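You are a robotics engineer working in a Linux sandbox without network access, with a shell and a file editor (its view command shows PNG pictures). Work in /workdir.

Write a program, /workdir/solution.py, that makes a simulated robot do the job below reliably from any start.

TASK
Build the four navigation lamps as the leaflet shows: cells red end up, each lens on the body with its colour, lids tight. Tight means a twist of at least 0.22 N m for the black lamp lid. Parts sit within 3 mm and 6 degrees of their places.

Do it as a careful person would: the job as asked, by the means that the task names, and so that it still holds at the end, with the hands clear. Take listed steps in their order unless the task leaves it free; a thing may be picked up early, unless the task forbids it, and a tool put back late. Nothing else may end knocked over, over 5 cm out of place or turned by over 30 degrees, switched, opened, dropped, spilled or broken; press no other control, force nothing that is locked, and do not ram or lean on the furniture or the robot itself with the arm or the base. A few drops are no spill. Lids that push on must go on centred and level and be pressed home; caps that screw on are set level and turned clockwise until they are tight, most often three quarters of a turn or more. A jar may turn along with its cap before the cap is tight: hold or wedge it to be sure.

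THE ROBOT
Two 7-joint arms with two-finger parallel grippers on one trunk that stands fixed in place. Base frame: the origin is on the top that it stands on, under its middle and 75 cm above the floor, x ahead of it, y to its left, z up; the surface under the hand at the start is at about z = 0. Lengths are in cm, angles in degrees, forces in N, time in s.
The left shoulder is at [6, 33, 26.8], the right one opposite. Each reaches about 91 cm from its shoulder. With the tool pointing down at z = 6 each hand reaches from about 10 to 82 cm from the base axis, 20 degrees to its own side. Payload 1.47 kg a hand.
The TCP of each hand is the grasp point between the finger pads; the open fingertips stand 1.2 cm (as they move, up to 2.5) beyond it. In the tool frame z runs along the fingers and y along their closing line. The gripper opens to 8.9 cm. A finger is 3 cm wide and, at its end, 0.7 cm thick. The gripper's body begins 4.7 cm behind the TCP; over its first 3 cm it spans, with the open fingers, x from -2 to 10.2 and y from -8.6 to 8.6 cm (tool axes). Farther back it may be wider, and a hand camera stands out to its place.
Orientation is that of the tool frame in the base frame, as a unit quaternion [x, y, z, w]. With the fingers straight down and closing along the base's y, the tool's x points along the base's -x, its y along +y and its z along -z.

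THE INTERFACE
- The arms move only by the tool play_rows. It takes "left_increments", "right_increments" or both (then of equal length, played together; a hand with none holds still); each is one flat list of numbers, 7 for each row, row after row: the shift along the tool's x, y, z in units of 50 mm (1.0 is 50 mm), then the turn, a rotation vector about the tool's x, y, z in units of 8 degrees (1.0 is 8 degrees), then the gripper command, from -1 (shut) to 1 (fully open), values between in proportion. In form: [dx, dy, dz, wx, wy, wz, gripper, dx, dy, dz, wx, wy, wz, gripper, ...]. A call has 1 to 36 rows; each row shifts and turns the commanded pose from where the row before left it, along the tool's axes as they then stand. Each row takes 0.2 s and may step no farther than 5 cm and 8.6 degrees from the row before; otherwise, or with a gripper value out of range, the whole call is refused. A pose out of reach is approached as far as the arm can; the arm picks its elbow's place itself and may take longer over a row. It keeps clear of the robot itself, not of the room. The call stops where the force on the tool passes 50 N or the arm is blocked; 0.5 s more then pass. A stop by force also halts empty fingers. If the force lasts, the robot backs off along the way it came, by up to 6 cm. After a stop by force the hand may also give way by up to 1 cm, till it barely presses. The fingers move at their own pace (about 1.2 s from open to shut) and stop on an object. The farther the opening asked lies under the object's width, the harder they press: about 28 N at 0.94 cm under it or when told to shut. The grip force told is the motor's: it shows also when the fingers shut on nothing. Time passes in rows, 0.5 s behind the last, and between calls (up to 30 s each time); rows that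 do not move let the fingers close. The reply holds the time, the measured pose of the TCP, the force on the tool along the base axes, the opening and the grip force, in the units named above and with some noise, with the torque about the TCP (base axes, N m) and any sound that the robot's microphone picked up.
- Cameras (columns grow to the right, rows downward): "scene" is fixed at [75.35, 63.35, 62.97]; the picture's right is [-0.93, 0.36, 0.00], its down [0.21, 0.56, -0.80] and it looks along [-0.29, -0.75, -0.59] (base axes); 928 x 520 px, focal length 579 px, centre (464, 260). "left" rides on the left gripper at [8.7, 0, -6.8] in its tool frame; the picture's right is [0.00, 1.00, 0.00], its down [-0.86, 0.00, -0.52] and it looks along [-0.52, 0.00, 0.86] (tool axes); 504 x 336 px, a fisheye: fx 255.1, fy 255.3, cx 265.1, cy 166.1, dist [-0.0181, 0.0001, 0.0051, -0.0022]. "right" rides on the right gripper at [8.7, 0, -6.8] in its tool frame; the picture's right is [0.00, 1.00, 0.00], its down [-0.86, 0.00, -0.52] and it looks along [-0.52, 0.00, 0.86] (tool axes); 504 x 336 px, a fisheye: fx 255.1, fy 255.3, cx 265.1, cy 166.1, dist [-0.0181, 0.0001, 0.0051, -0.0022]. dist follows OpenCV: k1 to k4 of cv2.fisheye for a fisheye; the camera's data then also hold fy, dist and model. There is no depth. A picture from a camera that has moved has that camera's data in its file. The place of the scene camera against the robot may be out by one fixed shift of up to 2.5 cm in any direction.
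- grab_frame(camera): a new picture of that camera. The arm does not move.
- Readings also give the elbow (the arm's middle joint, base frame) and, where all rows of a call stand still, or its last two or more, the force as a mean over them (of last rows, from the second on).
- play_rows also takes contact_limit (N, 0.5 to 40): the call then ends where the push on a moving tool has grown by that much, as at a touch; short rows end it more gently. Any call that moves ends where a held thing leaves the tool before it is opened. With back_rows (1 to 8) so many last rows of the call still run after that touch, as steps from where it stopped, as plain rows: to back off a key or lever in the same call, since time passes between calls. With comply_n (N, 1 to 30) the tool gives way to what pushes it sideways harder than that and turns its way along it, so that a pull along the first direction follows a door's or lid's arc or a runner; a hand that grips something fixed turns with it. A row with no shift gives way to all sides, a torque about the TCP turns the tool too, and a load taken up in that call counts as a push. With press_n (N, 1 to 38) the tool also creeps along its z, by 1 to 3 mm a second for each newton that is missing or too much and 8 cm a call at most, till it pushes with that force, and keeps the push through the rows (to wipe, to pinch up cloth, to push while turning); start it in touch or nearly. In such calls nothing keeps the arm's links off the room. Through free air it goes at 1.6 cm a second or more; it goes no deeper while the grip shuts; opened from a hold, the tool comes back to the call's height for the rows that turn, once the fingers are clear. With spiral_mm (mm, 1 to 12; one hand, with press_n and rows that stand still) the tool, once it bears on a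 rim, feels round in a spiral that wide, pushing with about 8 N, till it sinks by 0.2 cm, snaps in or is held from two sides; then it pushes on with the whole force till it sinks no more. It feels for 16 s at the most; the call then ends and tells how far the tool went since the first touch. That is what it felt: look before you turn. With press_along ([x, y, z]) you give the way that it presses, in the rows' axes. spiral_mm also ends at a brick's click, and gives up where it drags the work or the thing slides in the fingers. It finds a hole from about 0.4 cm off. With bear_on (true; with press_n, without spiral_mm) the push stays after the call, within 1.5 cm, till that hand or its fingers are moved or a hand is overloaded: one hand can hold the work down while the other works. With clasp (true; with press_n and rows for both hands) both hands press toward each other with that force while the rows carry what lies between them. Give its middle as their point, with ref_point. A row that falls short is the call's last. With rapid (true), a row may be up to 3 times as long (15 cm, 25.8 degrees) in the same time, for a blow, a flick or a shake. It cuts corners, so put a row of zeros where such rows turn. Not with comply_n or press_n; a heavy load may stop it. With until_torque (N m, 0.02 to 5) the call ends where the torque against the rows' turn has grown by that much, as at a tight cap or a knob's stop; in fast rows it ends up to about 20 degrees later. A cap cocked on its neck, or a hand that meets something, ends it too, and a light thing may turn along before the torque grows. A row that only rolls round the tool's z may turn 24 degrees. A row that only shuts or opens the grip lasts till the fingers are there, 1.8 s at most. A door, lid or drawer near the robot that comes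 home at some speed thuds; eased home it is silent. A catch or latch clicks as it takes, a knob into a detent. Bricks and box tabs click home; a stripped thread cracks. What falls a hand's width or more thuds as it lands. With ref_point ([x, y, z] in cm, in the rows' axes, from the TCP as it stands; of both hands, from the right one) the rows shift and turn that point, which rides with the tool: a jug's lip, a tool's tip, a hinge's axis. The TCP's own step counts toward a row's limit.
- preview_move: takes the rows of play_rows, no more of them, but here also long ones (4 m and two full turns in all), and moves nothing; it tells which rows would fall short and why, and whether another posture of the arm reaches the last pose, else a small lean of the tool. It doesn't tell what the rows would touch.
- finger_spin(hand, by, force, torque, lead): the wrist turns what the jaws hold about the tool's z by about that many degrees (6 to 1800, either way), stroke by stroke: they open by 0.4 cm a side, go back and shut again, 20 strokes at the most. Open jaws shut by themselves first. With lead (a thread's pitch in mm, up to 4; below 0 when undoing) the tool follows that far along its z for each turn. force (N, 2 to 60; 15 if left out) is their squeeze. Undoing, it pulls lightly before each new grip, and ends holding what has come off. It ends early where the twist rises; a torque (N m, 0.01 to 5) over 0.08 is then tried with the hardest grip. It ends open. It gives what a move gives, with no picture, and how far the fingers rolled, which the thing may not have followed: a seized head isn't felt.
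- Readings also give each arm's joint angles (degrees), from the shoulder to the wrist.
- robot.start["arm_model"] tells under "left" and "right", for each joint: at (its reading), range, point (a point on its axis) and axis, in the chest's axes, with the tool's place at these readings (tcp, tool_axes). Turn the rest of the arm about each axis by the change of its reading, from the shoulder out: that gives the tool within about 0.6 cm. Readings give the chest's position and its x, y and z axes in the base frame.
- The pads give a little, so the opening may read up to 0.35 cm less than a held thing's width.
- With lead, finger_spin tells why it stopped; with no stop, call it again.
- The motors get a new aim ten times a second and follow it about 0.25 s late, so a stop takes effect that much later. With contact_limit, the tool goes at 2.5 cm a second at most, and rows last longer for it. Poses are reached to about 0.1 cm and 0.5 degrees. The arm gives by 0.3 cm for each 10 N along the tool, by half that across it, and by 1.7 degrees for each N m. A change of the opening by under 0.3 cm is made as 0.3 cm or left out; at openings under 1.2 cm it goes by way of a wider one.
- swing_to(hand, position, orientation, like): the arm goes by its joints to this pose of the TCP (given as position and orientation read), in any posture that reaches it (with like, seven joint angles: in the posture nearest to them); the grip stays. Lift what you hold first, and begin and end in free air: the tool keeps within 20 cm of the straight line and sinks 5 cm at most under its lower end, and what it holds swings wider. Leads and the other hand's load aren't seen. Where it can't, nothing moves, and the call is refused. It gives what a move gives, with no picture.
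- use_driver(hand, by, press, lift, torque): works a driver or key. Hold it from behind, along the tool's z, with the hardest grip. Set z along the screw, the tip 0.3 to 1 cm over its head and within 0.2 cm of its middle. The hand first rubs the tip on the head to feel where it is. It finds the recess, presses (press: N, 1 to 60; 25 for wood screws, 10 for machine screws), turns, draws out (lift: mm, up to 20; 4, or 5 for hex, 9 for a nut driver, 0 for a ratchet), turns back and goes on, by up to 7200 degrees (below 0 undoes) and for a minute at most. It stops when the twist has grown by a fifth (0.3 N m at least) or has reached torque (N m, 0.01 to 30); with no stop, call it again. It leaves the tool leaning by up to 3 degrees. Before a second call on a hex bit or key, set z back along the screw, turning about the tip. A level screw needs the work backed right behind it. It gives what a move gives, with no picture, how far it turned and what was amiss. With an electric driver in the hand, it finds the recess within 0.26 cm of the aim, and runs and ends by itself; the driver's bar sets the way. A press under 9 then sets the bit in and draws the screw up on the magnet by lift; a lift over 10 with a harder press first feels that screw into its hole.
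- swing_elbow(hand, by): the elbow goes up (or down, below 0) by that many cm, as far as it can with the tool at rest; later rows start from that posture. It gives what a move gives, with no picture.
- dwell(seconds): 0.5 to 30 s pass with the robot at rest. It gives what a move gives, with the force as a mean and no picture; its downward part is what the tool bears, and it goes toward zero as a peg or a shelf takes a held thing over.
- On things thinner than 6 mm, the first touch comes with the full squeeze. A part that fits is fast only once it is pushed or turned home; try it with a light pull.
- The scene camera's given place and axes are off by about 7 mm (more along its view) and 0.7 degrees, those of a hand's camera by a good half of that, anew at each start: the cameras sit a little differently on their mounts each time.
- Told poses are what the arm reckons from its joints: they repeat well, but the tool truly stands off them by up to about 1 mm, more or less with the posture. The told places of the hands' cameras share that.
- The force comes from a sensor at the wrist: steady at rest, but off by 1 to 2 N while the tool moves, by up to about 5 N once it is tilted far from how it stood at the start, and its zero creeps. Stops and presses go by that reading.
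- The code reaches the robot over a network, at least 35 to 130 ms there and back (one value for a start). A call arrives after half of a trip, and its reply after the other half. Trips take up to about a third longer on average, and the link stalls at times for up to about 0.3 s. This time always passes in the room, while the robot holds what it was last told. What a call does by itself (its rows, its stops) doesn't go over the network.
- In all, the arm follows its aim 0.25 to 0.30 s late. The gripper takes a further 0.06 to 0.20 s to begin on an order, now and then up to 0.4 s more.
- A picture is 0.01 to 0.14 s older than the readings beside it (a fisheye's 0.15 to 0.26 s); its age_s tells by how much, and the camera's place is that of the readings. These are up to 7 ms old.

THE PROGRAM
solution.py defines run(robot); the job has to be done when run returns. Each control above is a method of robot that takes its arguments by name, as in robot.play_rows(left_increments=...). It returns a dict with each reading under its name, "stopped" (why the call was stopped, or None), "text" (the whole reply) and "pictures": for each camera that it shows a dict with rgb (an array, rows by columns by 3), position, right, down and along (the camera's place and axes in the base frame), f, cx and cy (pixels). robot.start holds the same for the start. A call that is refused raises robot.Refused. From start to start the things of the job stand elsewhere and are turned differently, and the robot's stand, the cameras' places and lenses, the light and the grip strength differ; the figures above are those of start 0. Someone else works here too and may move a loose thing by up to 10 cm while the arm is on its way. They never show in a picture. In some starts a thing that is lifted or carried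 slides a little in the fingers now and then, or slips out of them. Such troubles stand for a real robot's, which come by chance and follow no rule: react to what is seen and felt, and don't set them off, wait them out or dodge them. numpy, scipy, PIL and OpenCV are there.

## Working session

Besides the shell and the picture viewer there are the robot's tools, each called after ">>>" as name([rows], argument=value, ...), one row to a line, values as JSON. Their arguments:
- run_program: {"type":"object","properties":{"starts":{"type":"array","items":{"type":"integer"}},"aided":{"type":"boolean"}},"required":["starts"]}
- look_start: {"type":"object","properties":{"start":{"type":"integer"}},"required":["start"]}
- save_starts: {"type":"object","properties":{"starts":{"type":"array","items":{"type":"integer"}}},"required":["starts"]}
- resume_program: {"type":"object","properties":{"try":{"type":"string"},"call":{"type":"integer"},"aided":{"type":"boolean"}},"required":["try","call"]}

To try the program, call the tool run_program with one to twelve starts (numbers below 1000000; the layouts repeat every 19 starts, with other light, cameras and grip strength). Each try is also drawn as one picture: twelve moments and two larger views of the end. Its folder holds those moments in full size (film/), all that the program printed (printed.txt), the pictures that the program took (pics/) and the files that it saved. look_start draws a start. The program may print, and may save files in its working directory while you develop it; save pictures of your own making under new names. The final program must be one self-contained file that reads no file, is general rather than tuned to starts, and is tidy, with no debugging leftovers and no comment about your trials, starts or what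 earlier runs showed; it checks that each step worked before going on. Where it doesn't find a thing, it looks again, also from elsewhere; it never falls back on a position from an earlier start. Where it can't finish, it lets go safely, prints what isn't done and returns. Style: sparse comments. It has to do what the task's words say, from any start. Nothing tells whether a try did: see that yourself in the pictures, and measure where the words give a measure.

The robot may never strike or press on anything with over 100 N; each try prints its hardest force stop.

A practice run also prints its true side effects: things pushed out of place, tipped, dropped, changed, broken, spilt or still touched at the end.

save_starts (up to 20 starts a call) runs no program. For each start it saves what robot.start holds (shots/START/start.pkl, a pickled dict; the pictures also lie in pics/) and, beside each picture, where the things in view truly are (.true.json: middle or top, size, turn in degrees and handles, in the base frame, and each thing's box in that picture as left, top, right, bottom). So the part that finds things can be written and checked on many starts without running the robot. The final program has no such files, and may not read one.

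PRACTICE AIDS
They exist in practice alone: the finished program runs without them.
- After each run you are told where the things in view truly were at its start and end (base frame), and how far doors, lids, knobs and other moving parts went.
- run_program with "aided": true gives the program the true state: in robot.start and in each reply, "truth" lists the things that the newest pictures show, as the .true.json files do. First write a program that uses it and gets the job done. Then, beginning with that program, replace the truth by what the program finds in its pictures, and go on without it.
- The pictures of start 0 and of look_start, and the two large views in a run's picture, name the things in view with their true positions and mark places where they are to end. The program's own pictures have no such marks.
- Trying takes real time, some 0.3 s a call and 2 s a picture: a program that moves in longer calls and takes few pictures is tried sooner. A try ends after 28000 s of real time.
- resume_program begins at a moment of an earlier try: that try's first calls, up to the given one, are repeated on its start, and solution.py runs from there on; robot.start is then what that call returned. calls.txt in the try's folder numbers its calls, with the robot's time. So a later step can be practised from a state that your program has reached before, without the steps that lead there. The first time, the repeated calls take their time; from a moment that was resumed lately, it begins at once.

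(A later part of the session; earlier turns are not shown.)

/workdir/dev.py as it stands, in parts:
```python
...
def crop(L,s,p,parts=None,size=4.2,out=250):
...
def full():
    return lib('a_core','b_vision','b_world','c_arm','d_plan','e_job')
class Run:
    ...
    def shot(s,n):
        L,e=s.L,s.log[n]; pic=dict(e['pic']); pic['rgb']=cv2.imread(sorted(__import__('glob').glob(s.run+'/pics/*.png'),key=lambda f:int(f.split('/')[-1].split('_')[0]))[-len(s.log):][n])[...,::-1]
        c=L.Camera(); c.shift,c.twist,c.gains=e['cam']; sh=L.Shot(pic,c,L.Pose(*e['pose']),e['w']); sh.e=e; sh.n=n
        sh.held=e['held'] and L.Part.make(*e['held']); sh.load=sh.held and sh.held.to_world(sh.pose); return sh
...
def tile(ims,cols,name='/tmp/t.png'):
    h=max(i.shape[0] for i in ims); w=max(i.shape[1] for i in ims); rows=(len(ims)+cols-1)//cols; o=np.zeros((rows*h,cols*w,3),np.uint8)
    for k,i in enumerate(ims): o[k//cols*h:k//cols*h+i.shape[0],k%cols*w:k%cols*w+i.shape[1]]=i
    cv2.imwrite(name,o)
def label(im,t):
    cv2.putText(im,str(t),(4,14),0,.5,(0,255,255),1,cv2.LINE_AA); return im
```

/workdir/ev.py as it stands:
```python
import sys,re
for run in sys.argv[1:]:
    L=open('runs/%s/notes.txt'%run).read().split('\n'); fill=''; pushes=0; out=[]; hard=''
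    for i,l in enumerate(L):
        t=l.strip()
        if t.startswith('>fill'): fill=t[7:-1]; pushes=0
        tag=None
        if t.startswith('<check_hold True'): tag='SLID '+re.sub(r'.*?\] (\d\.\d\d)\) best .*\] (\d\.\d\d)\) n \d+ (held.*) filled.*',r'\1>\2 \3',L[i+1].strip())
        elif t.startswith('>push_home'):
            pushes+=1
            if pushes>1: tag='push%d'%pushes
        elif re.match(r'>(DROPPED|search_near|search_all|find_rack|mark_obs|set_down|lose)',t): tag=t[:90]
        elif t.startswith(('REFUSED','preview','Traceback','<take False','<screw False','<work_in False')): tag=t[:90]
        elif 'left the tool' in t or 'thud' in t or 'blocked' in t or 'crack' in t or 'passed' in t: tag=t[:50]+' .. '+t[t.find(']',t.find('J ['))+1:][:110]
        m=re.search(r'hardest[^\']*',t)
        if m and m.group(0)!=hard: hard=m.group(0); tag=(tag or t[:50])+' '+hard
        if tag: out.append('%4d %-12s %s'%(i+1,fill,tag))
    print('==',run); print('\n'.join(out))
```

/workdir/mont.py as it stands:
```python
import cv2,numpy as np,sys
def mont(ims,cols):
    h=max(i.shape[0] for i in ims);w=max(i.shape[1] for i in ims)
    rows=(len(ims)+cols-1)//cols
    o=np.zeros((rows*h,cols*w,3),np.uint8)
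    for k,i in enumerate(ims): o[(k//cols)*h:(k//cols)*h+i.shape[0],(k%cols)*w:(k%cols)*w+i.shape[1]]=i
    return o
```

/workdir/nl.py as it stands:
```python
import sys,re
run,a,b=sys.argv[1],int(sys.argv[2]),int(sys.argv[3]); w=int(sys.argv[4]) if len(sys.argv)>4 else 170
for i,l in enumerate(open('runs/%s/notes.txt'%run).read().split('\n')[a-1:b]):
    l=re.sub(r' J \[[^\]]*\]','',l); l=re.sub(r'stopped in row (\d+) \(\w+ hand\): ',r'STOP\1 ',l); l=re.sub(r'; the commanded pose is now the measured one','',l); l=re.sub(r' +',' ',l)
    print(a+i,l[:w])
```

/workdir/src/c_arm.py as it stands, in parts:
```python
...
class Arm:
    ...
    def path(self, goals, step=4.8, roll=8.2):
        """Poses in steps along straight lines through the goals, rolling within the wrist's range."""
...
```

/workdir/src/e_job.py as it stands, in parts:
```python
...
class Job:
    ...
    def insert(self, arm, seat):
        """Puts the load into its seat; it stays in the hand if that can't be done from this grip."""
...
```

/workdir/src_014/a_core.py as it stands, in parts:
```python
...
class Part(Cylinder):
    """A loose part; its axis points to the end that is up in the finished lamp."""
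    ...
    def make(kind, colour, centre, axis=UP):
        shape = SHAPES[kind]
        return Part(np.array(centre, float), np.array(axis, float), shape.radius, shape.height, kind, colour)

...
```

>>> run_program(starts=[22,23,25,27,28,30,31,35], aided=true)

```text
start 22: the program ran to its end; ended at 1065 s after 666 calls; force stops 0; side effects: none; picture: runs/021_start22/film.png
truly, at the start (base frame, cm): lamp rack middle [52.8, -1.8, 5.5], turned 88.0 degrees; blue cell middle [55.0, -36.5, 3.4], turned 90.0 degrees; blue cell middle [55.0, -31.5, 3.4], turned 90.0 degrees; blue cell middle [55.0, -26.5, 3.4], turned 90.0 degrees; blue cell middle [55.0, -21.5, 3.4], turned 90.0 degrees; blue cell middle [50.0, -36.5, 3.4], turned 90.0 degrees; blue cell middle [50.0, -31.5, 3.4], turned 90.0 degrees; blue cell middle [50.0, -26.5, 3.4], turned 90.0 degrees; blue cell middle [50.0, -21.5, 3.4], turned 90.0 degrees; white led ring middle [44.2, -34.0, 1.6], turned 90.0 degrees; white led ring middle [43.4, -19.5, 1.6], turned 73.0 degrees; white led ring middle [28.9, -36.4, 0.7], turned -84.0 degrees; white led ring middle [33.6, -20.6, 1.3], turned 65.0 degrees; yellow lens middle [46.5, 25.0, 3.2], turned 90.0 degrees; white lens middle [38.0, 16.2, 3.2], turned 90.0 degrees; red lens middle [25.3, 25.5, 2.3], turned -120.0 degrees
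truly, at the end (base frame, cm): lamp rack middle [52.8, -1.7, 5.5], turned 88.0 degrees; yellow lens middle [47.0, -7.6, 7.5], turned 63.0 degrees; white lens middle [47.5, 4.4, 7.5], turned 78.0 degrees; red lens middle [57.1, -7.9, 7.5], turned -165.0 degrees; green lens middle [57.5, 4.2, 7.5], turned 75.0 degrees; black lamp lid middle [57.1, -7.9, 10.7], turned 168.0 degrees; black lamp lid middle [57.5, 4.1, 10.7], turned 168.0 degrees; black lamp lid middle [47.5, 4.4, 10.7], turned 132.0 degrees; black lamp lid middle [47.1, -7.6, 10.7], turned -143.0 degrees; cell board middle [47.5, -29.0, 1.3], turned 90.0 degrees; lens board middle [47.4, 25.1, 0.5], turned 90.0 degrees; used spark plug middle [37.6, 64.5, 4.5], turned 0.0 degrees; used spark plug middle [34.0, 64.5, 4.5], turned 0.0 degrees; spark plug block middle [37.6, 64.5, 1.5], turned 0.0 degrees
All four lamps are built.
filled 20 {'take': 27, 'search_near': 5, 'search_all': 0, 'find_rack': 3, 'mark_obstacle': 0, 'set_down': 2, 'push_home': 34} slid 3 left 0 swings 11 cpu 28

start 23: the program ran to its end; ended at 650 s after 408 calls; force stops 0; side effects: none; picture: runs/021_start23/film.png
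truly, at the start (base frame, cm): lamp rack middle [56.7, -2.5, 5.5], turned 88.0 degrees; blue cell middle [69.6, -33.0, 2.5], turned 88.0 degrees; blue cell middle [70.6, -28.2, 2.5], turned 76.0 degrees; blue cell middle [66.5, -24.4, 2.5], turned -45.0 degrees; blue cell middle [59.5, -21.9, 3.4], turned 90.0 degrees; blue cell middle [54.5, -36.8, 3.4], turned 90.0 degrees; blue cell middle [54.5, -31.8, 3.4], turned 90.0 degrees; blue cell middle [54.5, -26.8, 3.4], turned 90.0 degrees; blue cell middle [54.5, -21.8, 3.4], turned 90.0 degrees; white led ring middle [48.7, -34.3, 1.6], turned 90.0 degrees; white led ring middle [49.5, -21.1, 1.6], turned 99.0 degrees; white led ring middle [30.8, -28.3, 0.7], turned 57.0 degrees; white led ring middle [42.0, -21.2, 1.6], turned 17.0 degrees; yellow lens middle [51.0, 24.7, 3.2], turned 90.0 degrees; white lens middle [42.5, 15.9, 3.2], turned 90.0 degrees; red lens middle [42.5, 24.7, 3.2], turned 90.0 degrees
truly, at the end (base frame, cm): lamp rack middle [56.7, -2.5, 5.5], turned 88.0 degrees; blue cell middle [51.3, 2.5, 4.5], turned 176.0 degrees; blue cell middle [51.5, 4.9, 4.5], turned 164.0 degrees; blue cell middle [66.5, -24.4, 2.5], turned -45.0 degrees; blue cell middle [60.9, -9.8, 4.5], turned 162.0 degrees; blue cell middle [61.4, 2.1, 4.5], turned 178.0 degrees; blue cell middle [61.5, 4.5, 4.5], turned 178.0 degrees; blue cell middle [60.9, -7.5, 4.5], turned 178.0 degrees; blue cell middle [57.2, -12.3, 3.7], turned 136.0 degrees; white led ring middle [48.7, -34.3, 1.6], turned 90.0 degrees; white led ring middle [49.5, -21.1, 1.6], turned 99.0 degrees; white led ring middle [30.8, -28.3, 0.7], turned 57.0 degrees; white led ring middle [42.0, -21.2, 1.6], turned 17.0 degrees; yellow lens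 middle [51.0, 24.7, 3.2], turned 90.0 degrees; white lens middle [42.5, 15.9, 3.2], turned 90.0 degrees; red lens middle [42.5, 24.7, 3.2], turned 90.0 degrees
Stopped: a cell could not be fitted
Not fitted: 2 x cell, 4 x ring, 4 x lens, 4 x lid
filled 6 {'take': 22, 'search_near': 16, 'search_all': 0, 'find_rack': 15, 'mark_obstacle': 0, 'set_down': 0, 'push_home': 7} slid 0 left 0 swings 5 cpu 23

start 25: the program ran to its end; ended at 1093 s after 639 calls; force stops 0; side effects: none; picture: runs/021_start25/film.png
truly, at the start (base frame, cm): lamp rack middle [56.5, 3.2, 5.5], turned 92.0 degrees; blue cell middle [60.0, -31.5, 3.4], turned 90.0 degrees; blue cell middle [60.0, -26.5, 3.4], turned 90.0 degrees; blue cell middle [69.4, -21.8, 2.5], turned -153.0 degrees; blue cell middle [60.0, -16.5, 3.4], turned 90.0 degrees; blue cell middle [55.0, -31.5, 3.4], turned 90.0 degrees; blue cell middle [55.0, -26.5, 3.4], turned 90.0 degrees; blue cell middle [55.0, -21.5, 3.4], turned 90.0 degrees; blue cell middle [55.0, -16.5, 3.4], turned 90.0 degrees; white led ring middle [49.2, -29.0, 1.6], turned 90.0 degrees; white led ring middle [49.2, -19.0, 1.6], turned 90.0 degrees; white led ring middle [34.1, -30.9, 0.7], turned -3.0 degrees; white led ring middle [40.2, -12.8, 1.6], turned 85.0 degrees; yellow lens middle [51.5, 30.0, 3.2], turned 90.0 degrees; white lens middle [43.0, 21.2, 3.2], turned 90.0 degrees; red lens middle [43.0, 30.0, 3.2], turned 90.0 degrees
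truly, at the end (base frame, cm): lamp rack middle [56.5, 3.2, 5.5], turned 92.0 degrees; yellow lens middle [51.3, -3.0, 7.5], turned -115.0 degrees; white lens middle [50.8, 9.1, 7.5], turned 75.0 degrees; red lens middle [61.3, -2.6, 7.5], turned 60.0 degrees; green lens middle [60.8, 9.5, 7.5], turned 75.0 degrees; black lamp lid middle [50.8, 9.0, 10.7], turned -115.0 degrees; black lamp lid middle [61.2, -2.6, 10.7], turned 141.0 degrees; black lamp lid middle [51.2, -3.0, 10.7], turned 177.0 degrees; black lamp lid middle [60.8, 9.4, 10.7], turned -173.0 degrees; lens board middle [52.5, 30.0, 0.5], turned 90.0 degrees; cell board middle [52.5, -24.0, 1.3], turned 90.0 degrees; used spark plug middle [39.0, 69.5, 4.5], turned 0.0 degrees; used spark plug middle [42.6, 69.5, 4.5], turned 0.0 degrees; spark plug block middle [42.6, 69.5, 1.5], turned 0.0 degrees; lamp leaflet middle [26.1, -4.8, 13.3], turned 90.0 degrees
All four lamps are built.
filled 20 {'take': 26, 'search_near': 4, 'search_all': 1, 'find_rack': 4, 'mark_obstacle': 0, 'set_down': 2, 'push_home': 20} slid 0 left 0 swings 18 cpu 28

start 27: the program ran to its end; ended at 1343 s after 762 calls; force stops 4, the hardest at 50 N; side effects: none; picture: runs/021_start27/film.png
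truly, at the start (base frame, cm): lamp rack middle [60.9, -1.8, 5.5], turned 87.0 degrees; blue cell middle [60.0, -36.5, 3.4], turned 90.0 degrees; blue cell middle [60.0, -31.5, 3.4], turned 90.0 degrees; blue cell middle [60.0, -26.5, 3.4], turned 90.0 degrees; blue cell middle [60.0, -21.5, 3.4], turned 90.0 degrees; blue cell middle [55.0, -36.5, 3.4], turned 90.0 degrees; blue cell middle [55.0, -31.5, 3.4], turned 90.0 degrees; blue cell middle [55.0, -26.5, 3.4], turned 90.0 degrees; blue cell middle [55.0, -21.5, 3.4], turned 90.0 degrees; white led ring middle [49.2, -34.0, 1.6], turned 90.0 degrees; white led ring middle [49.1, -22.2, 1.6], turned -139.0 degrees; white led ring middle [41.7, -17.5, 1.6], turned 29.0 degrees; white led ring middle [42.7, -24.0, 1.6], turned 90.0 degrees; yellow lens middle [51.5, 25.0, 3.2], turned 90.0 degrees; white lens middle [38.9, 12.1, 2.8], turned -44.0 degrees; red lens middle [43.0, 25.0, 3.2], turned 90.0 degrees
truly, at the end (base frame, cm): lamp rack middle [60.9, -1.7, 5.5], turned 87.0 degrees; yellow lens middle [55.0, -7.3, 7.5], turned 60.0 degrees; white lens middle [55.7, 4.7, 7.5], turned -44.0 degrees; red lens middle [65.0, -7.9, 7.5], turned 60.0 degrees; green lens middle [65.7, 4.0, 7.5], turned 115.0 degrees; black lamp lid middle [65.0, -7.9, 10.7], turned 138.0 degrees; black lamp lid middle [65.7, 4.1, 10.7], turned 179.0 degrees; black lamp lid middle [55.7, 4.6, 10.7], turned -168.0 degrees; black lamp lid middle [55.0, -7.4, 10.7], turned -168.0 degrees; cell board middle [52.5, -29.0, 1.3], turned 90.0 degrees; lens board middle [52.5, 25.0, 0.5], turned 90.0 degrees; spark plug block middle [42.6, 64.5, 1.5], turned 0.0 degrees; plug tester hood middle [18.2, 75.0, 12.7], turned to -0.0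 degrees (shut 0.0, open 100.0); lamp leaflet middle [24.5, -2.5, 13.3], turned 90.0 degrees
truly, parts that move: plug tester hood turns from 0 (shut) to 100 (open) degrees: -0 at the start, -0 to -0 on the way, -0 at the end
All four lamps are built.
filled 20 {'take': 37, 'search_near': 13, 'search_all': 0, 'find_rack': 11, 'mark_obstacle': 0, 'set_down': 4, 'push_home': 21} slid 0 left 0 swings 23 cpu 44

start 28: the program ran to its end; ended at 1137 s after 675 calls; force stops 10, the hardest at 56 N; side effects: none; picture: runs/021_start28/film.png
truly, at the start (base frame, cm): lamp rack middle [54.5, -2.7, 5.5], turned 86.0 degrees; blue cell middle [70.7, -32.5, 2.5], turned -94.0 degrees; blue cell middle [60.0, -31.5, 3.4], turned 90.0 degrees; blue cell middle [60.0, -26.5, 3.4], turned 90.0 degrees; blue cell middle [60.0, -21.5, 3.4], turned 90.0 degrees; blue cell middle [55.0, -36.5, 3.4], turned 90.0 degrees; blue cell middle [55.0, -31.5, 3.4], turned 90.0 degrees; blue cell middle [55.0, -26.5, 3.4], turned 90.0 degrees; blue cell middle [49.6, -18.5, 3.4], turned 26.0 degrees; white led ring middle [49.2, -34.0, 1.6], turned 90.0 degrees; white led ring middle [49.2, -24.0, 1.6], turned 90.0 degrees; white led ring middle [38.8, -16.8, 1.3], turned -43.0 degrees; white led ring middle [33.8, -29.6, 0.7], turned -74.0 degrees; yellow lens middle [51.5, 25.0, 3.2], turned 90.0 degrees; white lens middle [40.2, 15.5, 3.2], turned 91.0 degrees; red lens middle [33.4, 26.2, 2.3], turned -27.0 degrees
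truly, at the end (base frame, cm): lamp rack middle [54.5, -2.7, 5.5], turned 86.0 degrees; white led ring middle [49.5, 3.6, 7.7], turned 118.0 degrees; yellow lens middle [48.7, -8.3, 7.5], turned 56.0 degrees; white lens middle [49.4, 3.7, 7.5], turned 94.0 degrees; red lens middle [58.6, -9.0, 7.5], turned -72.0 degrees; green lens middle [59.5, 3.0, 7.5], turned 75.0 degrees; black lamp lid middle [55.3, -1.1, 2.2], turned -151.0 degrees; black lamp lid middle [59.5, 2.9, 10.7], turned -172.0 degrees; black lamp lid middle [58.6, -9.0, 10.7], turned 163.0 degrees; black lamp lid middle [48.6, -8.3, 10.7], turned 171.0 degrees; cell board middle [52.5, -29.0, 1.3], turned 90.0 degrees; lens board middle [52.5, 25.0, 0.5], turned 90.0 degrees; used spark plug middle [39.0, 64.5, 4.5], turned 0.0 degrees; used spark plug middle [42.6, 64.5, 4.5], turned 0.0 degrees; spark plug block middle [42.6, 64.5, 1.5], turned 0.0 degrees; plug tester hood middle [18.2, 75.0, 12.7], turned to -0.0 degrees (shut 0.0, open 100.0)
truly, parts that move: plug tester hood turns from 0 (shut) to 100 (open) degrees: -0 at the start, -0 to -0 on the way, -0 at the end
Stopped: a lid could not be fitted
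Not fitted: 1 x lid
filled 19 {'take': 37, 'search_near': 10, 'search_all': 0, 'find_rack': 9, 'mark_obstacle': 8, 'set_down': 0, 'push_home': 20} slid 1 left 0 swings 11 cpu 29

start 30: the program ran to its end; ended at 623 s after 365 calls; force stops 0; side effects: none; picture: runs/021_start30/film.png
truly, at the start (base frame, cm): lamp rack middle [50.5, 2.3, 5.5], turned 89.0 degrees; blue cell middle [64.1, -29.5, 2.5], turned 125.0 degrees; blue cell middle [55.0, -26.5, 3.4], turned 90.0 degrees; blue cell middle [55.0, -21.5, 3.4], turned 90.0 degrees; blue cell middle [55.0, -16.5, 3.4], turned 90.0 degrees; blue cell middle [50.0, -31.5, 3.4], turned 90.0 degrees; blue cell middle [50.0, -26.5, 3.4], turned 90.0 degrees; blue cell middle [50.0, -21.5, 3.4], turned 90.0 degrees; blue cell middle [50.0, -16.5, 3.4], turned 90.0 degrees; white led ring middle [44.2, -29.0, 1.6], turned 90.0 degrees; white led ring middle [44.2, -19.0, 1.6], turned 90.0 degrees; white led ring middle [29.9, -34.2, 0.7], turned -30.0 degrees; white led ring middle [26.4, -27.2, 0.7], turned 42.0 degrees; yellow lens middle [46.5, 30.0, 3.2], turned 90.0 degrees; white lens middle [33.2, 18.1, 2.8], turned 146.0 degrees; red lens middle [38.0, 30.0, 3.2], turned 90.0 degrees
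truly, at the end (base frame, cm): lamp rack middle [50.5, 2.3, 5.5], turned 89.0 degrees; blue cell middle [45.0, 7.2, 4.5], turned -145.0 degrees; blue cell middle [45.1, 9.6, 4.5], turned 164.0 degrees; blue cell middle [44.9, -2.4, 4.5], turned 164.0 degrees; blue cell middle [52.3, -9.8, 1.7], turned -144.0 degrees; blue cell middle [55.0, -2.6, 4.5], turned 179.0 degrees; blue cell middle [54.9, -4.9, 4.5], turned 179.0 degrees; blue cell middle [55.1, 7.1, 4.5], turned 165.0 degrees; blue cell middle [55.1, 9.4, 4.5], turned 45.0 degrees; white led ring middle [44.7, -29.2, 1.6], turned 89.0 degrees; white led ring middle [44.9, -19.2, 1.6], turned 89.0 degrees; white led ring middle [29.9, -34.2, 0.7], turned -30.0 degrees; white led ring middle [26.4, -27.2, 0.7], turned 42.0 degrees; yellow lens middle [46.5, 30.0, 3.2], turned 90.0 degrees; white lens middle [33.2, 18.1, 2.8], turned 146.0 degrees; red lens middle [38.0, 30.0, 3.2], turned 90.0 degrees
Stopped: a cell could not be fitted
Not fitted: 1 x cell, 4 x ring, 4 x lens, 4 x lid
filled 7 {'take': 22, 'search_near': 15, 'search_all': 0, 'find_rack': 14, 'mark_obstacle': 0, 'set_down': 0, 'push_home': 7} slid 0 left 0 swings 10 cpu 28

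start 31: the program ran to its end; ended at 653 s after 416 calls; force stops 0; side effects: none; picture: runs/021_start31/film.png
truly, at the start (base frame, cm): lamp rack middle [56.3, -7.6, 5.5], turned 88.0 degrees; blue cell middle [60.0, -41.5, 3.4], turned 90.0 degrees; blue cell middle [60.0, -36.5, 3.4], turned 90.0 degrees; blue cell middle [60.0, -31.5, 3.4], turned 90.0 degrees; blue cell middle [60.0, -26.5, 3.4], turned 90.0 degrees; blue cell middle [55.0, -41.5, 3.4], turned 90.0 degrees; blue cell middle [55.0, -36.5, 3.4], turned 90.0 degrees; blue cell middle [55.0, -31.5, 3.4], turned 90.0 degrees; blue cell middle [49.7, -22.3, 3.4], turned -153.0 degrees; white led ring middle [49.2, -39.0, 1.6], turned 90.0 degrees; white led ring middle [49.8, -27.1, 1.6], turned -170.0 degrees; white led ring middle [32.7, -36.5, 0.7], turned -70.0 degrees; white led ring middle [38.9, -22.7, 1.4], turned -41.0 degrees; yellow lens middle [51.5, 20.0, 3.2], turned 90.0 degrees; white lens middle [43.9, 10.5, 3.2], turned 17.0 degrees; red lens middle [43.0, 20.0, 3.2], turned 90.0 degrees
truly, at the end (base frame, cm): lamp rack middle [56.3, -7.6, 5.5], turned 88.0 degrees; blue cell middle [61.0, -3.0, 4.5], turned -168.0 degrees; blue cell middle [60.5, -15.0, 4.5], turned -3.0 degrees; blue cell middle [51.0, -0.2, 4.5], turned 178.0 degrees; blue cell middle [50.6, -12.2, 4.5], turned 177.0 degrees; blue cell middle [60.6, -12.6, 4.5], turned -168.0 degrees; blue cell middle [58.1, -17.3, 3.7], turned 135.0 degrees; blue cell middle [51.0, -2.6, 4.5], turned 177.0 degrees; blue cell middle [61.1, -0.6, 4.5], turned -80.0 degrees; white led ring middle [49.2, -39.0, 1.6], turned 90.0 degrees; white led ring middle [49.8, -27.1, 1.6], turned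 -170.0 degrees; white led ring middle [32.7, -36.5, 0.7], turned -70.0 degrees; white led ring middle [38.9, -22.7, 1.4], turned -41.0 degrees; yellow lens middle [51.5, 20.0, 3.2], turned 90.0 degrees; white lens middle [43.9, 10.5, 3.2], turned 17.0 degrees; red lens middle [43.0, 20.0, 3.2], turned 90.0 degrees
Stopped: a cell could not be fitted
Not fitted: 1 x cell, 4 x ring, 4 x lens, 4 x lid
filled 7 {'take': 22, 'search_near': 15, 'search_all': 0, 'find_rack': 15, 'mark_obstacle': 0, 'set_down': 0, 'push_home': 7} slid 0 left 0 swings 8 cpu 23

start 35: the program ran to its end; ended at 499 s after 316 calls; force stops 0; side effects: none; picture: runs/021_start35/film.png
truly, at the start (base frame, cm): lamp rack middle [51.0, -13.0, 5.5], turned 88.0 degrees; blue cell middle [55.0, -46.5, 3.4], turned 90.0 degrees; blue cell middle [55.0, -41.5, 3.4], turned 90.0 degrees; blue cell middle [55.0, -36.5, 3.4], turned 90.0 degrees; blue cell middle [55.0, -31.5, 3.4], turned 90.0 degrees; blue cell middle [50.0, -46.5, 3.4], turned 90.0 degrees; blue cell middle [50.0, -41.5, 3.4], turned 90.0 degrees; blue cell middle [50.0, -36.5, 3.4], turned 90.0 degrees; blue cell middle [43.1, -27.6, 3.4], turned -139.0 degrees; white led ring middle [44.2, -44.0, 1.6], turned 90.0 degrees; white led ring middle [44.2, -34.0, 1.6], turned 90.0 degrees; white led ring middle [27.7, -41.1, 0.7], turned 54.0 degrees; white led ring middle [31.7, -31.3, 0.7], turned 82.0 degrees; yellow lens middle [46.5, 15.0, 3.2], turned 90.0 degrees; white lens middle [26.4, 21.6, 2.3], turned -108.0 degrees; red lens middle [38.0, 15.0, 3.2], turned 90.0 degrees
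truly, at the end (base frame, cm): lamp rack middle [51.0, -13.0, 5.5], turned 88.0 degrees; blue cell middle [45.7, -8.0, 4.5], turned -152.0 degrees; blue cell middle [55.3, -20.4, 4.5], turned -168.0 degrees; blue cell middle [55.8, -6.0, 4.5], turned 178.0 degrees; blue cell middle [55.7, -8.4, 4.5], turned 178.0 degrees; blue cell middle [55.3, -18.0, 4.5], turned -168.0 degrees; blue cell middle [45.4, -17.7, 4.5], turned -167.0 degrees; blue cell middle [45.8, -5.6, 4.5], turned -168.0 degrees; blue cell middle [47.9, -25.8, 0.7], turned 88.0 degrees; white led ring middle [44.2, -44.0, 1.6], turned 90.0 degrees; white led ring middle [44.2, -34.0, 1.6], turned 90.0 degrees; white led ring middle [27.7, -41.1, 0.7], turned 54.0 degrees; white led ring middle [31.7, -31.3, 0.7], turned 82.0 degrees; yellow lens middle [46.5, 15.0, 3.2], turned 90.0 degrees; white lens middle [26.4, 21.6, 2.3], turned -108.0 degrees; red lens middle [38.0, 15.0, 3.2], turned 90.0 degrees
Stopped: a cell could not be fitted
Not fitted: 1 x cell, 4 x ring, 4 x lens, 4 x lid
filled 7 {'take': 22, 'search_near': 1, 'search_all': 0, 'find_rack': 1, 'mark_obstacle': 14, 'set_down': 0, 'push_home': 7} slid 0 left 0 swings 4 cpu 18
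```

```bash
cd /workdir && python ev.py 021_start23 021_start30 021_start35 | cut -c1-130 | awk '/^==/{n=0} n++<14'; for r in 23 30 31 35; do grep -n -E "^parts" runs/021_start$r/notes.txt | sed -n 2p | grep -o -E "cell\[[^ ]*, [^ ]*, [^ ]*/[^ ]*, [^ ]*, [^ ]*|wanted.*" | tail -3 | tr '\n' ' '; echo; done
```

```text
== 021_start23
 127 (cell 2 -1)  #84 r t166 P[58.45, -7.47, 18.94] y-121 l0 err Non ..   ['heard: thud']
 129 (cell 2 -1)  >DROPPED cell P[58.43, -7.47, 18.91] y-121 l0 seat [61.27  2.1   1.99]
 131 (cell 2 -1)  >search_near (right [58.43, -7.47, 18.91])
 138 (cell 2 -1)  >find_rack (right (shot30 shot31 shot32))
 264 (cell 3 1)   >search_near (right [70.49, -27.98, 2.51])
 272 (cell 3 1)   <take False
 350 (cell 3 -1)  push2
 377 (cell 1 1)   >lose (right cell[57.13, -12.32, 3.58]/[-0.0, 0.0, 1.0])
 378 (cell 1 1)   >search_near (right [57.13, -12.32, 3.58])
 385 (cell 1 1)   >find_rack (right (shot66 shot67 shot68))
 388 (cell 1 1)   <take False
 404 (cell 1 1)   >lose (right cell[57.14, -12.31, 3.57]/[0.0, -0.0, 1.0])
 405 (cell 1 1)   >search_near (right [57.14, -12.31, 3.57])
== 021_start30
 294 (cell 3 -1)  #160 r t250 P[47.99, 0.04, 18.96] y-113 l0 err Non ..   ['heard: thud']
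 296 (cell 3 -1)  >DROPPED cell P[47.98, 0.02, 19.05] y-113 l0 seat [45.08  7.17  2.03]
 298 (cell 3 -1)  >search_near (right [47.98, 0.02, 19.05])
 305 (cell 3 -1)  >find_rack (right (shot51 shot52 shot53))
 397 (cell 1 -1)  >lose (right cell[52.23, -9.7, 1.76]/[0.049, -0.876, -0.48])
 398 (cell 1 -1)  >search_near (right [52.23, -9.7, 1.76])
 405 (cell 1 -1)  >find_rack (right (shot66 shot67 shot68))
 408 (cell 1 -1)  <take False
 421 (cell 1 -1)  >lose (right cell[52.26, -9.75, 1.74]/[0.053, -0.889, -0.454])
 422 (cell 1 -1)  >search_near (right [52.26, -9.75, 1.74])
 429 (cell 1 -1)  >find_rack (right (shot71 shot72 shot73))
 432 (cell 1 -1)  <take False
 442 (cell 1 -1)  >lose (right cell[52.25, -9.76, 1.76]/[0.056, -0.881, -0.47])
== 021_start35
  87 (cell 2 1)   >DROPPED cell P[49.38, -16.74, 18.95] y-136 l0 seat [55.82 -5.95  2.03]
  89 (cell 2 1)   >search_near (right [49.38, -16.74, 18.95])
  96 (cell 2 1)   >find_rack (right (shot25 shot26 shot27))
 397 (cell 1 -1)  >mark_obstacle (right cell[47.85, -25.7, 0.62]/[1.0, -0.028, 0.006])
 399 (cell 1 -1)  <take False
 410 (cell 1 -1)  >mark_obstacle (right cell[47.85, -25.74, 0.62]/[0.999, -0.031, 0.01])
 412 (cell 1 -1)  <take False
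 425 (cell 1 -1)  >mark_obstacle (right cell[47.85, -25.72, 0.63]/[0.999, -0.038, 0.009])
 427 (cell 1 -1)  <take False
 440 (cell 1 -1)  >mark_obstacle (right cell[47.86, -25.74, 0.61]/[0.999, -0.037, 0.011])
 442 (cell 1 -1)  <take False
 453 (cell 1 -1)  >mark_obstacle (right cell[47.9, -25.72, 0.66]/[0.999, -0.04, 0.008])
 455 (cell 1 -1)  <take False
cell[70.49, -27.98, 2.51]/[0.017, -0.068, 0.998] cell[57.16, -12.34, 3.56]/[-0.007, 0.004, 1.0]) wanted [] 
cell[54.99, -21.43, 3.4]/[-0.001, -0.034, 0.999] cell[52.23, -9.7, 1.76]/[0.049, -0.876, -0.48]) wanted [] 
cell[60.01, -41.48, 3.36]/[0.0, -0.001, 1.0] cell[58.17, -17.22, 3.62]/[-0.0, 0.001, 1.0]) wanted [] 
cell[55.02, -46.42, 3.33]/[0.027, -0.041, 0.999] cell[47.88, -25.8, 0.58]/[1.0, -0.004, 0.022]) wanted [] 
```

```bash
cd /workdir && python nl.py 021_start23 362 377 150; python nl.py 021_start30 384 397 150;  python nl.py 021_start35 384 399 150; cat > /tmp/q.py <<'E'
import sys; sys.path.insert(0,'/workdir')
from dev import *
L=full(); ims=[]
for run,ns,c,ax in (('021_start23',(63,64,65,66),(57.13,-12.32,3.58),(0,0,1)),('021_start30',(63,64,65,66),(52.23,-9.7,1.76),(0.049, -0.876, -0.48)),('021_start35',(63,64,65,66),(47.85,-25.7,.62),(1,-.03,0))):
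    R=Run(L,run); p=L.Part.make('cell','blue',c,ax)
    for n in ns:
        s=R.shot(n); ims.append(label(crop(L,s,p,size=7,out=300),run[9:]+':%d %s'%(n,s.e['tag'])))
        t=min([t for t in s.e['truth'] if t['name']=='blue cell'],key=lambda t:np.linalg.norm(t['centre']-p.centre))
    print(t)
tile(ims,4)
E
python /tmp/q.py
```

```text
362  >take ((right cell[57.16, -12.34, 3.56]/[-0.007, 0.004, 1.0] P[57.14, -12.33, 7.55] y-135 l0 3.16))
363  #197 r t331 P[57.27, -12.31, 15.1] y-65 l1 err [0.11 0.03 0. ] w 3.18 F [-0.3 0. 0. ] 
364  #198 shot63
365  #199 r t334 P[57.2, -12.32, 11.95] y-135 l0 err [ 0.06 0.01 -0.08] w 3.18 F [-0.2 0.1 -0.1] 
366  #200 shot64
367  >refine (cell[57.16, -12.34, 3.56]/[-0.007, 0.004, 1.0] (shot63 shot64))
368  fit cell[57.14, -12.32, 3.58]/[-0.008, 0.004, 1.0] 0.84
369  fit cell[57.13, -12.32, 3.58]/[-0.0, 0.0, 1.0] 0.85
370  <refine cell[57.13, -12.32, 3.58]/[-0.0, 0.0, 1.0]
371  #201 r t335 P[57.23, -12.35, 9.83] y-135 l0 err [ 0.1 -0.03 0.02] w 3.18 F [-0.3 -0.2 0. ] 
372  #202 r t337 P[57.19, -12.32, 7.46] y-135 l0 err [ 0.06 0. -0.1 ] w 3.18 F [-0.2 -0.2 -0.1] 
373  #203 shot65
374  >refine (cell[57.13, -12.32, 3.58]/[-0.0, 0.0, 1.0] (shot63 shot64 shot65))
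375  fit cell[57.14, -12.32, 3.58]/[-0.007, 0.002, 1.0] 0.84
376  #204 r t338 P[57.23, -12.38, 12.08] y-135 l0 err [ 0.09 -0.05 0.05] w 3.18 F [-0.3 -0.1 -0.2] 
377  >lose (right cell[57.13, -12.32, 3.58]/[-0.0, 0.0, 1.0])
384  #204 shot63
385  rack [50. 2.26 0.06] 89.17 0.83
386  fits confirm (cell[44.92, -2.49, 4.56]/[-0.011, -0.002, 1.0] 0.57) best (cell[44.92, -2.49, 4.56]/[-0.011, -0.002, 1.0] 0.57) n 1 held None filled 7
387 >fill ((cell 1 -1))
388  >take ((right cell[52.23, -9.7, 1.76]/[0.049, -0.876, -0.48] P[52.38, -12.36, 3.06] y93 l64 3.16))
389  #206 r t319 P[52.17, -9.72, 15.13] y-168 l0 err [-0.06 -0.02 0.03] w 3.19 F [-0.2 0.2 0.4] 
390  #207 shot64
391  #208 r t324 P[52.5, -12.26, 8.02] y93 l62 err [0.12 0.1 0.36] w 3.19 F [-1.8 1.8 9.8] 
392  #209 shot65
393  >refine (cell[52.23, -9.7, 1.76]/[0.049, -0.876, -0.48] (shot64 shot65))
394  fit cell[52.2, -9.7, 1.66]/[0.043, -0.871, -0.489] 0.52
395  fit cell[52.22, -9.74, 1.65]/[0.057, -0.879, -0.473] 0.54
396  fit cell[52.19, -9.7, 1.66]/[0.041, -0.869, -0.492] 0.52
397  >lose (right cell[52.23, -9.7, 1.76]/[0.049, -0.876, -0.48])
384 >fill ((cell 1 -1))
385  >take ((right cell[47.88, -25.8, 0.58]/[1.0, -0.004, 0.022] P[49.54, -25.81, 3.04] y180 l34 3.16))
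386  #205 r t346 P[47.88, -25.83, 15.13] y-107 l0 err [ 0. -0.03 0.03] w 3.19 F [-0.3 0.1 -0.3] 
387  #206 shot64
388  #207 r t350 P[49.57, -25.83, 7.07] y-180 l34 err [ 0.03 -0.02 -0.04] w 3.19 F [-0.1 0.6 -0.3] 
389  #208 shot65
390  >refine (cell[47.88, -25.8, 0.58]/[1.0, -0.004, 0.022] (shot64 shot65))
391  fit cell[47.85, -25.71, 0.62]/[1.0, -0.027, 0.006] 0.59
392  fit cell[47.91, -25.72, 0.68]/[0.999, -0.037, 0.003] 0.65
393  fit cell[47.85, -25.7, 0.62]/[1.0, -0.028, 0.006] 0.61
394  <refine cell[47.85, -25.7, 0.62]/[1.0, -0.028, 0.006]
395  #209 r t351 P[49.62, -25.71, 5.36] y178 l35 err [0.07 0.04 0.06] w 3.19 F [-0.1 0.7 -0.4] 
396  #210 r t352 P[49.64, -25.81, 4.07] y178 l35 err [ 0.09 -0.06 1.02] w 3.19 F [-0.3 0.8 0.5] STOP5 the force on the tool changed by as much as was aske
397  >mark_obstacle (right cell[47.85, -25.7, 0.62]/[1.0, -0.028, 0.006])
398  #211 r t353 P[49.44, -25.81, 7.11] y180 l33 err [-0.1 0. 0. ] w 3.19 F [ 0. 0.8 -0.3] 
399  <take False
{'name': 'blue cell', 'centre': [57.2, -12.3, 3.7], 'size': [1.4, 1.4, 5.0], 'yaw': 136.0, 'tilt': 0, 'foot_top_z': [1.2, 6.2]}
{'name': 'blue cell', 'centre': [52.3, -9.8, 1.7], 'size': [1.4, 1.4, 5.0], 'yaw': -144.0, 'tilt': 117, 'foot_top_z': [-0.3, 3.7]}
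{'name': 'blue cell', 'centre': [47.9, -25.8, 0.7], 'size': [1.4, 1.4, 5.0], 'yaw': 88.0, 'tilt': 90, 'foot_top_z': [-0.1, 1.5]}
```

View /tmp/t.png

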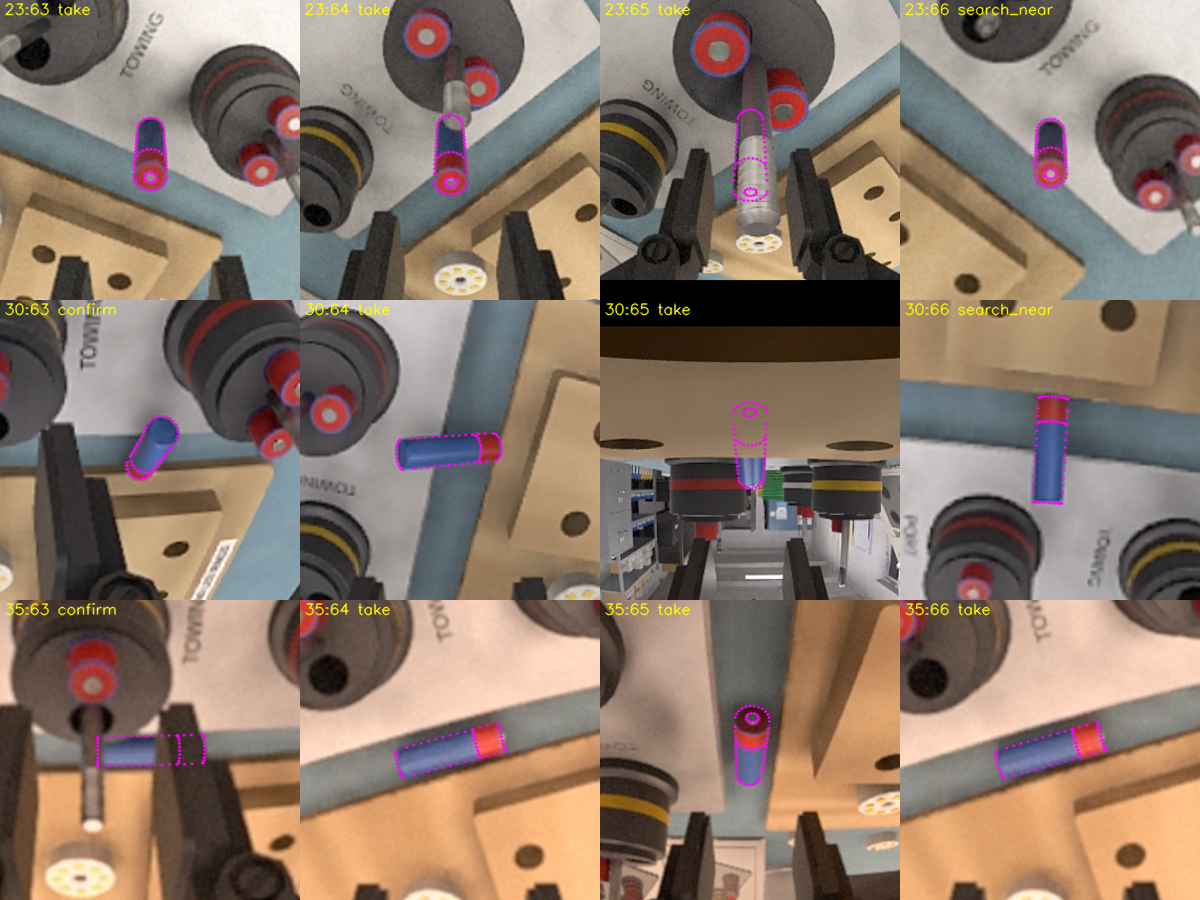

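```bash
cd /workdir && python ev.py 021_start27 021_start28 021_start25 021_start22| grep -v -E "find_rack|search_near|take False|thud|push[0-9]" | cut -c1-175
```

```text
== 021_start27
  86 (cell 2 1)   >set_down (right (cell 2 1))
 158 (cell 2 -1)  >set_down (right (cell 2 -1))
 193 (cell 2 -1)  >DROPPED cell P[65.47, 2.95, 18.89] y87 l0 seat [65.57  2.85  2.07]
 591 (ring 3 0)   >DROPPED ring P[50.0, -7.83, 15.21] y-163 l0 seat [55.7   4.51  6.95]
 660 (ring 1 0)   #340 r t544 P[52.66, 7.33, 9.3] y-150 l6 err [ 0.3 ..  stopped in row 15 (right hand): the force on the tool passed its limit at 50 N (the readings are from 
 663 (ring 1 0)   #343 r t549 P[52.54, 7.49, 9.47] y-150 l7 err [0.2 ..  stopped in row 9 (right hand): the force on the tool passed its limit at 50 N (the readings are from a
 669 (ring 1 0)   >lose (right ring[52.91, 7.99, 1.12]/[0.367, 0.299, -0.881])
 699 (ring 1 0)   >lose (left ring[70.02, 7.25, 0.85]/[-0.292, -0.08, -0.953])
 720 (ring 1 0)   >lose (left ring[68.73, -11.53, 1.09]/[0.128, 0.221, -0.967])
 746 (ring 1 0)   >lose (left ring[51.72, -10.8, 0.57]/[0.019, 0.035, -0.999])
 767 (ring 1 0)   >lose (left ring[52.83, 8.02, 1.01]/[0.284, 0.079, -0.955])
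 788 (ring 1 0)   >lose (left ring[51.66, -10.88, 0.51]/[-0.167, 0.077, -0.983])
 803 (ring 1 0)   #418 l t695 P[52.67, 7.85, 10.72] y-150 l20 err [0 ..  stopped in row 15 (left hand): the force on the tool passed its limit at 50 N (the readings are from a
 806 (ring 1 0)   #421 l t699 P[52.67, 7.73, 10.73] y-150 l20 err [  ..  stopped in row 8 (left hand): the force on the tool passed its limit at 50 N (the readings are from af
 817 (ring 1 0)   >lose (left ring[52.88, 7.93, 1.05]/[0.235, 0.126, -0.964])
 841 (ring 1 0)   >lose (left ring[51.7, -10.96, 0.39]/[-0.045, -0.035, -0.998])
 863 (ring 1 0)   >lose (right ring[32.8, -21.77, 1.24]/[-0.008, -0.161, -0.987])
 978 (lens 2 0)   >DROPPED lens P[65.32, 3.68, 17.23] y-135 l13 seat [65.75  4.05  5.15]
1144 (lid 0 0)    >set_down (left (lid 0 0))
1234 (lid 2 0)    >DROPPED lid P[61.82, 17.9, 15.11] y-145 l0 seat [65.74  4.02  9.73]
1382 (lid 3 0)    >set_down (left (lid 3 0))
== 021_start28
 282 (cell 3 -1)  >DROPPED cell P[49.22, 2.47, 18.88] y-94 l0 seat [49.24  2.38  2.01]
 571 (ring 1 0)   >DROPPED ring P[41.38, -13.79, 15.79] y151 l4 seat [48.61 -8.37  7.07]
 736 (lens 1 0)   SLID 0.25>0.88 held yellow lens[-0.07, 0.06, 2.94]/[0.015, -0.001, -1.0]
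 780 (lens 3 0)   >DROPPED lens P[44.76, 9.59, 16.96] y150 l0 seat [49.42  3.6   5.23]
 854 (lid 0 0)    >DROPPED lid P[58.5, -9.19, 15.14] y-90 l0 seat [58.56 -9.08  9.81]
1052 (lid 3 0)    #542 l t913 P[54.96, -2.16, 9.39] y152 l6 err [-0. ..  stopped in row 2 (left hand): the force on the tool passed its limit at 56 N (the readings are from af
1053 (lid 3 0)    >mark_obstacle (left lid[55.31, -1.1, 2.39]/[0.0, -0.0, 1.0])
1059 (lid 3 0)    #547 l t921 P[56.22, -0.7, 11.65] y151 l2 err [0.9 ..  stopped in row 17 (left hand): the force on the tool passed its limit at 50 N (the readings are from a
1066 (lid 3 0)    >lose (left lid[55.31, -1.1, 2.39]/[0.0, -0.0, 1.0])
1088 (lid 3 0)    #564 l t949 P[55.08, -2.08, 8.93] y152 l5 err [-0. ..  stopped in row 2 (left hand): the force on the tool passed its limit at 52 N (the readings are from af
1089 (lid 3 0)    >mark_obstacle (left lid[55.31, -1.11, 2.42]/[-0.0, -0.0, 1.0])
1099 (lid 3 0)    >lose (left lid[55.31, -1.11, 2.42]/[-0.0, -0.0, 1.0])
1114 (lid 3 0)    #580 l t978 P[55.23, -1.2, 13.33] y150 l1 err [-0. ..  stopped in row 14 (left hand): the force on the tool passed its limit at 50 N (the readings are from a
1124 (lid 3 0)    #586 l t985 P[54.97, -2.17, 9.05] y152 l6 err [-0. ..  stopped in row 2 (left hand): the force on the tool passed its limit at 54 N (the readings are from af
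1125 (lid 3 0)    >mark_obstacle (left lid[55.32, -1.12, 2.43]/[-0.0, 0.0, 1.0])
1135 (lid 3 0)    >lose (left lid[55.32, -1.12, 2.43]/[-0.0, 0.0, 1.0])
1158 (lid 3 0)    >mark_obstacle (left lid[55.29, -1.12, 2.44]/[-0.0, 0.0, 1.0])
1168 (lid 3 0)    >lose (left lid[55.29, -1.12, 2.44]/[-0.0, 0.0, 1.0])
1190 (lid 3 0)    #624 l t1050 P[54.95, -2.15, 9.19] y152 l6 err [-0 ..  stopped in row 2 (left hand): the force on the tool passed its limit at 54 N (the readings are from af
1191 (lid 3 0)    >mark_obstacle (left lid[55.33, -1.13, 2.44]/[-0.0, 0.0, 1.0])
1197 (lid 3 0)    #629 l t1059 P[55.36, -1.11, 13.38] y150 l0 err [0 ..  stopped in row 16 (left hand): the force on the tool passed its limit at 50 N (the readings are from a
1200 (lid 3 0)    #632 l t1062 P[55.21, -1.19, 13.32] y150 l1 err [- ..  stopped in row 4 (left hand): the force on the tool passed its limit at 50 N (the readings are from af
1206 (lid 3 0)    #634 l t1064 P[56.49, -0.45, 9.11] y151 l2 err [1. ..  stopped in row 2 (left hand): the force on the tool passed its limit at 50 N (the readings are from af
1208 (lid 3 0)    >mark_obstacle (left lid[55.33, -1.14, 2.47]/[-0.0, -0.0, 1.0])
1222 (lid 3 0)    >mark_obstacle (left lid[55.3, -1.13, 2.47]/[0.0, 0.0, 1.0])
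1232 (lid 3 0)    >lose (left lid[55.3, -1.13, 2.47]/[0.0, 0.0, 1.0])
1254 (lid 3 0)    #662 l t1109 P[55.31, -1.78, 8.99] y152 l5 err [-0 ..  stopped in row 2 (left hand): the force on the tool passed its limit at 52 N (the readings are from af
1255 (lid 3 0)    >mark_obstacle (left lid[55.31, -1.12, 2.41]/[0.0, -0.0, 1.0])
1265 (lid 3 0)    >lose (left lid[55.31, -1.12, 2.41]/[0.0, -0.0, 1.0])
== 021_start25
  89 (cell 2 1)   >set_down (right (cell 2 1))
 371 (cell 1 1)   >DROPPED cell P[53.22, -8.66, 19.13] y-109 l0 seat [51.17 -1.86  2.05]
 445 (cell 1 -1)  >set_down (right (cell 1 -1))
 636 (ring 1 0)   >DROPPED ring P[51.24, -2.97, 15.56] y-150 l0 seat [51.27 -3.01  7.06]
 794 (lens 1 0)   >DROPPED lens P[51.13, 1.87, 17.0] y154 l0 seat [51.27 -2.88  5.26]
 806 (lens 1 0)   >search_all (0)
1128 (lid 3 0)    >DROPPED lid P[49.18, 15.94, 15.13] y-96 l0 seat [50.98  9.04  9.86]
== 021_start22
 177 (cell 0 1)   >DROPPED cell P[56.66, -12.89, 19.05] y-113 l0 seat [57.24 -6.67  1.91]
 253 (cell 3 1)   SLID 0.35>0.58 held cell[0.03, 0.01, 4.73]/[0.0, 0.006, -1.0]
 416 (cell 1 -1)  >set_down (right (cell 1 -1))
 584 (ring 3 0)   >DROPPED ring P[45.34, 0.12, 15.5] y-140 l12 seat [47.22  4.24  6.91]
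 825 (lens 1 0)   SLID 0.25>0.45 held yellow lens[-0.18, 0.03, 2.65]/[0.173, 0.003, -0.985]
 904 (lens 1 0)   SLID 0.48>0.65 held yellow lens[-0.46, 0.13, 2.89]/[0.221, 0.004, -0.975]
 937 (lens 3 0)   >DROPPED lens P[42.36, 10.19, 16.89] y-127 l1 seat [47.19  4.37  5.1 ]
1081 (lid 2 0)    >DROPPED lid P[55.76, 19.45, 15.12] y-152 l0 seat [57.56  4.14  9.81]
1232 (lid 3 0)    >set_down (left (lid 3 0))
```

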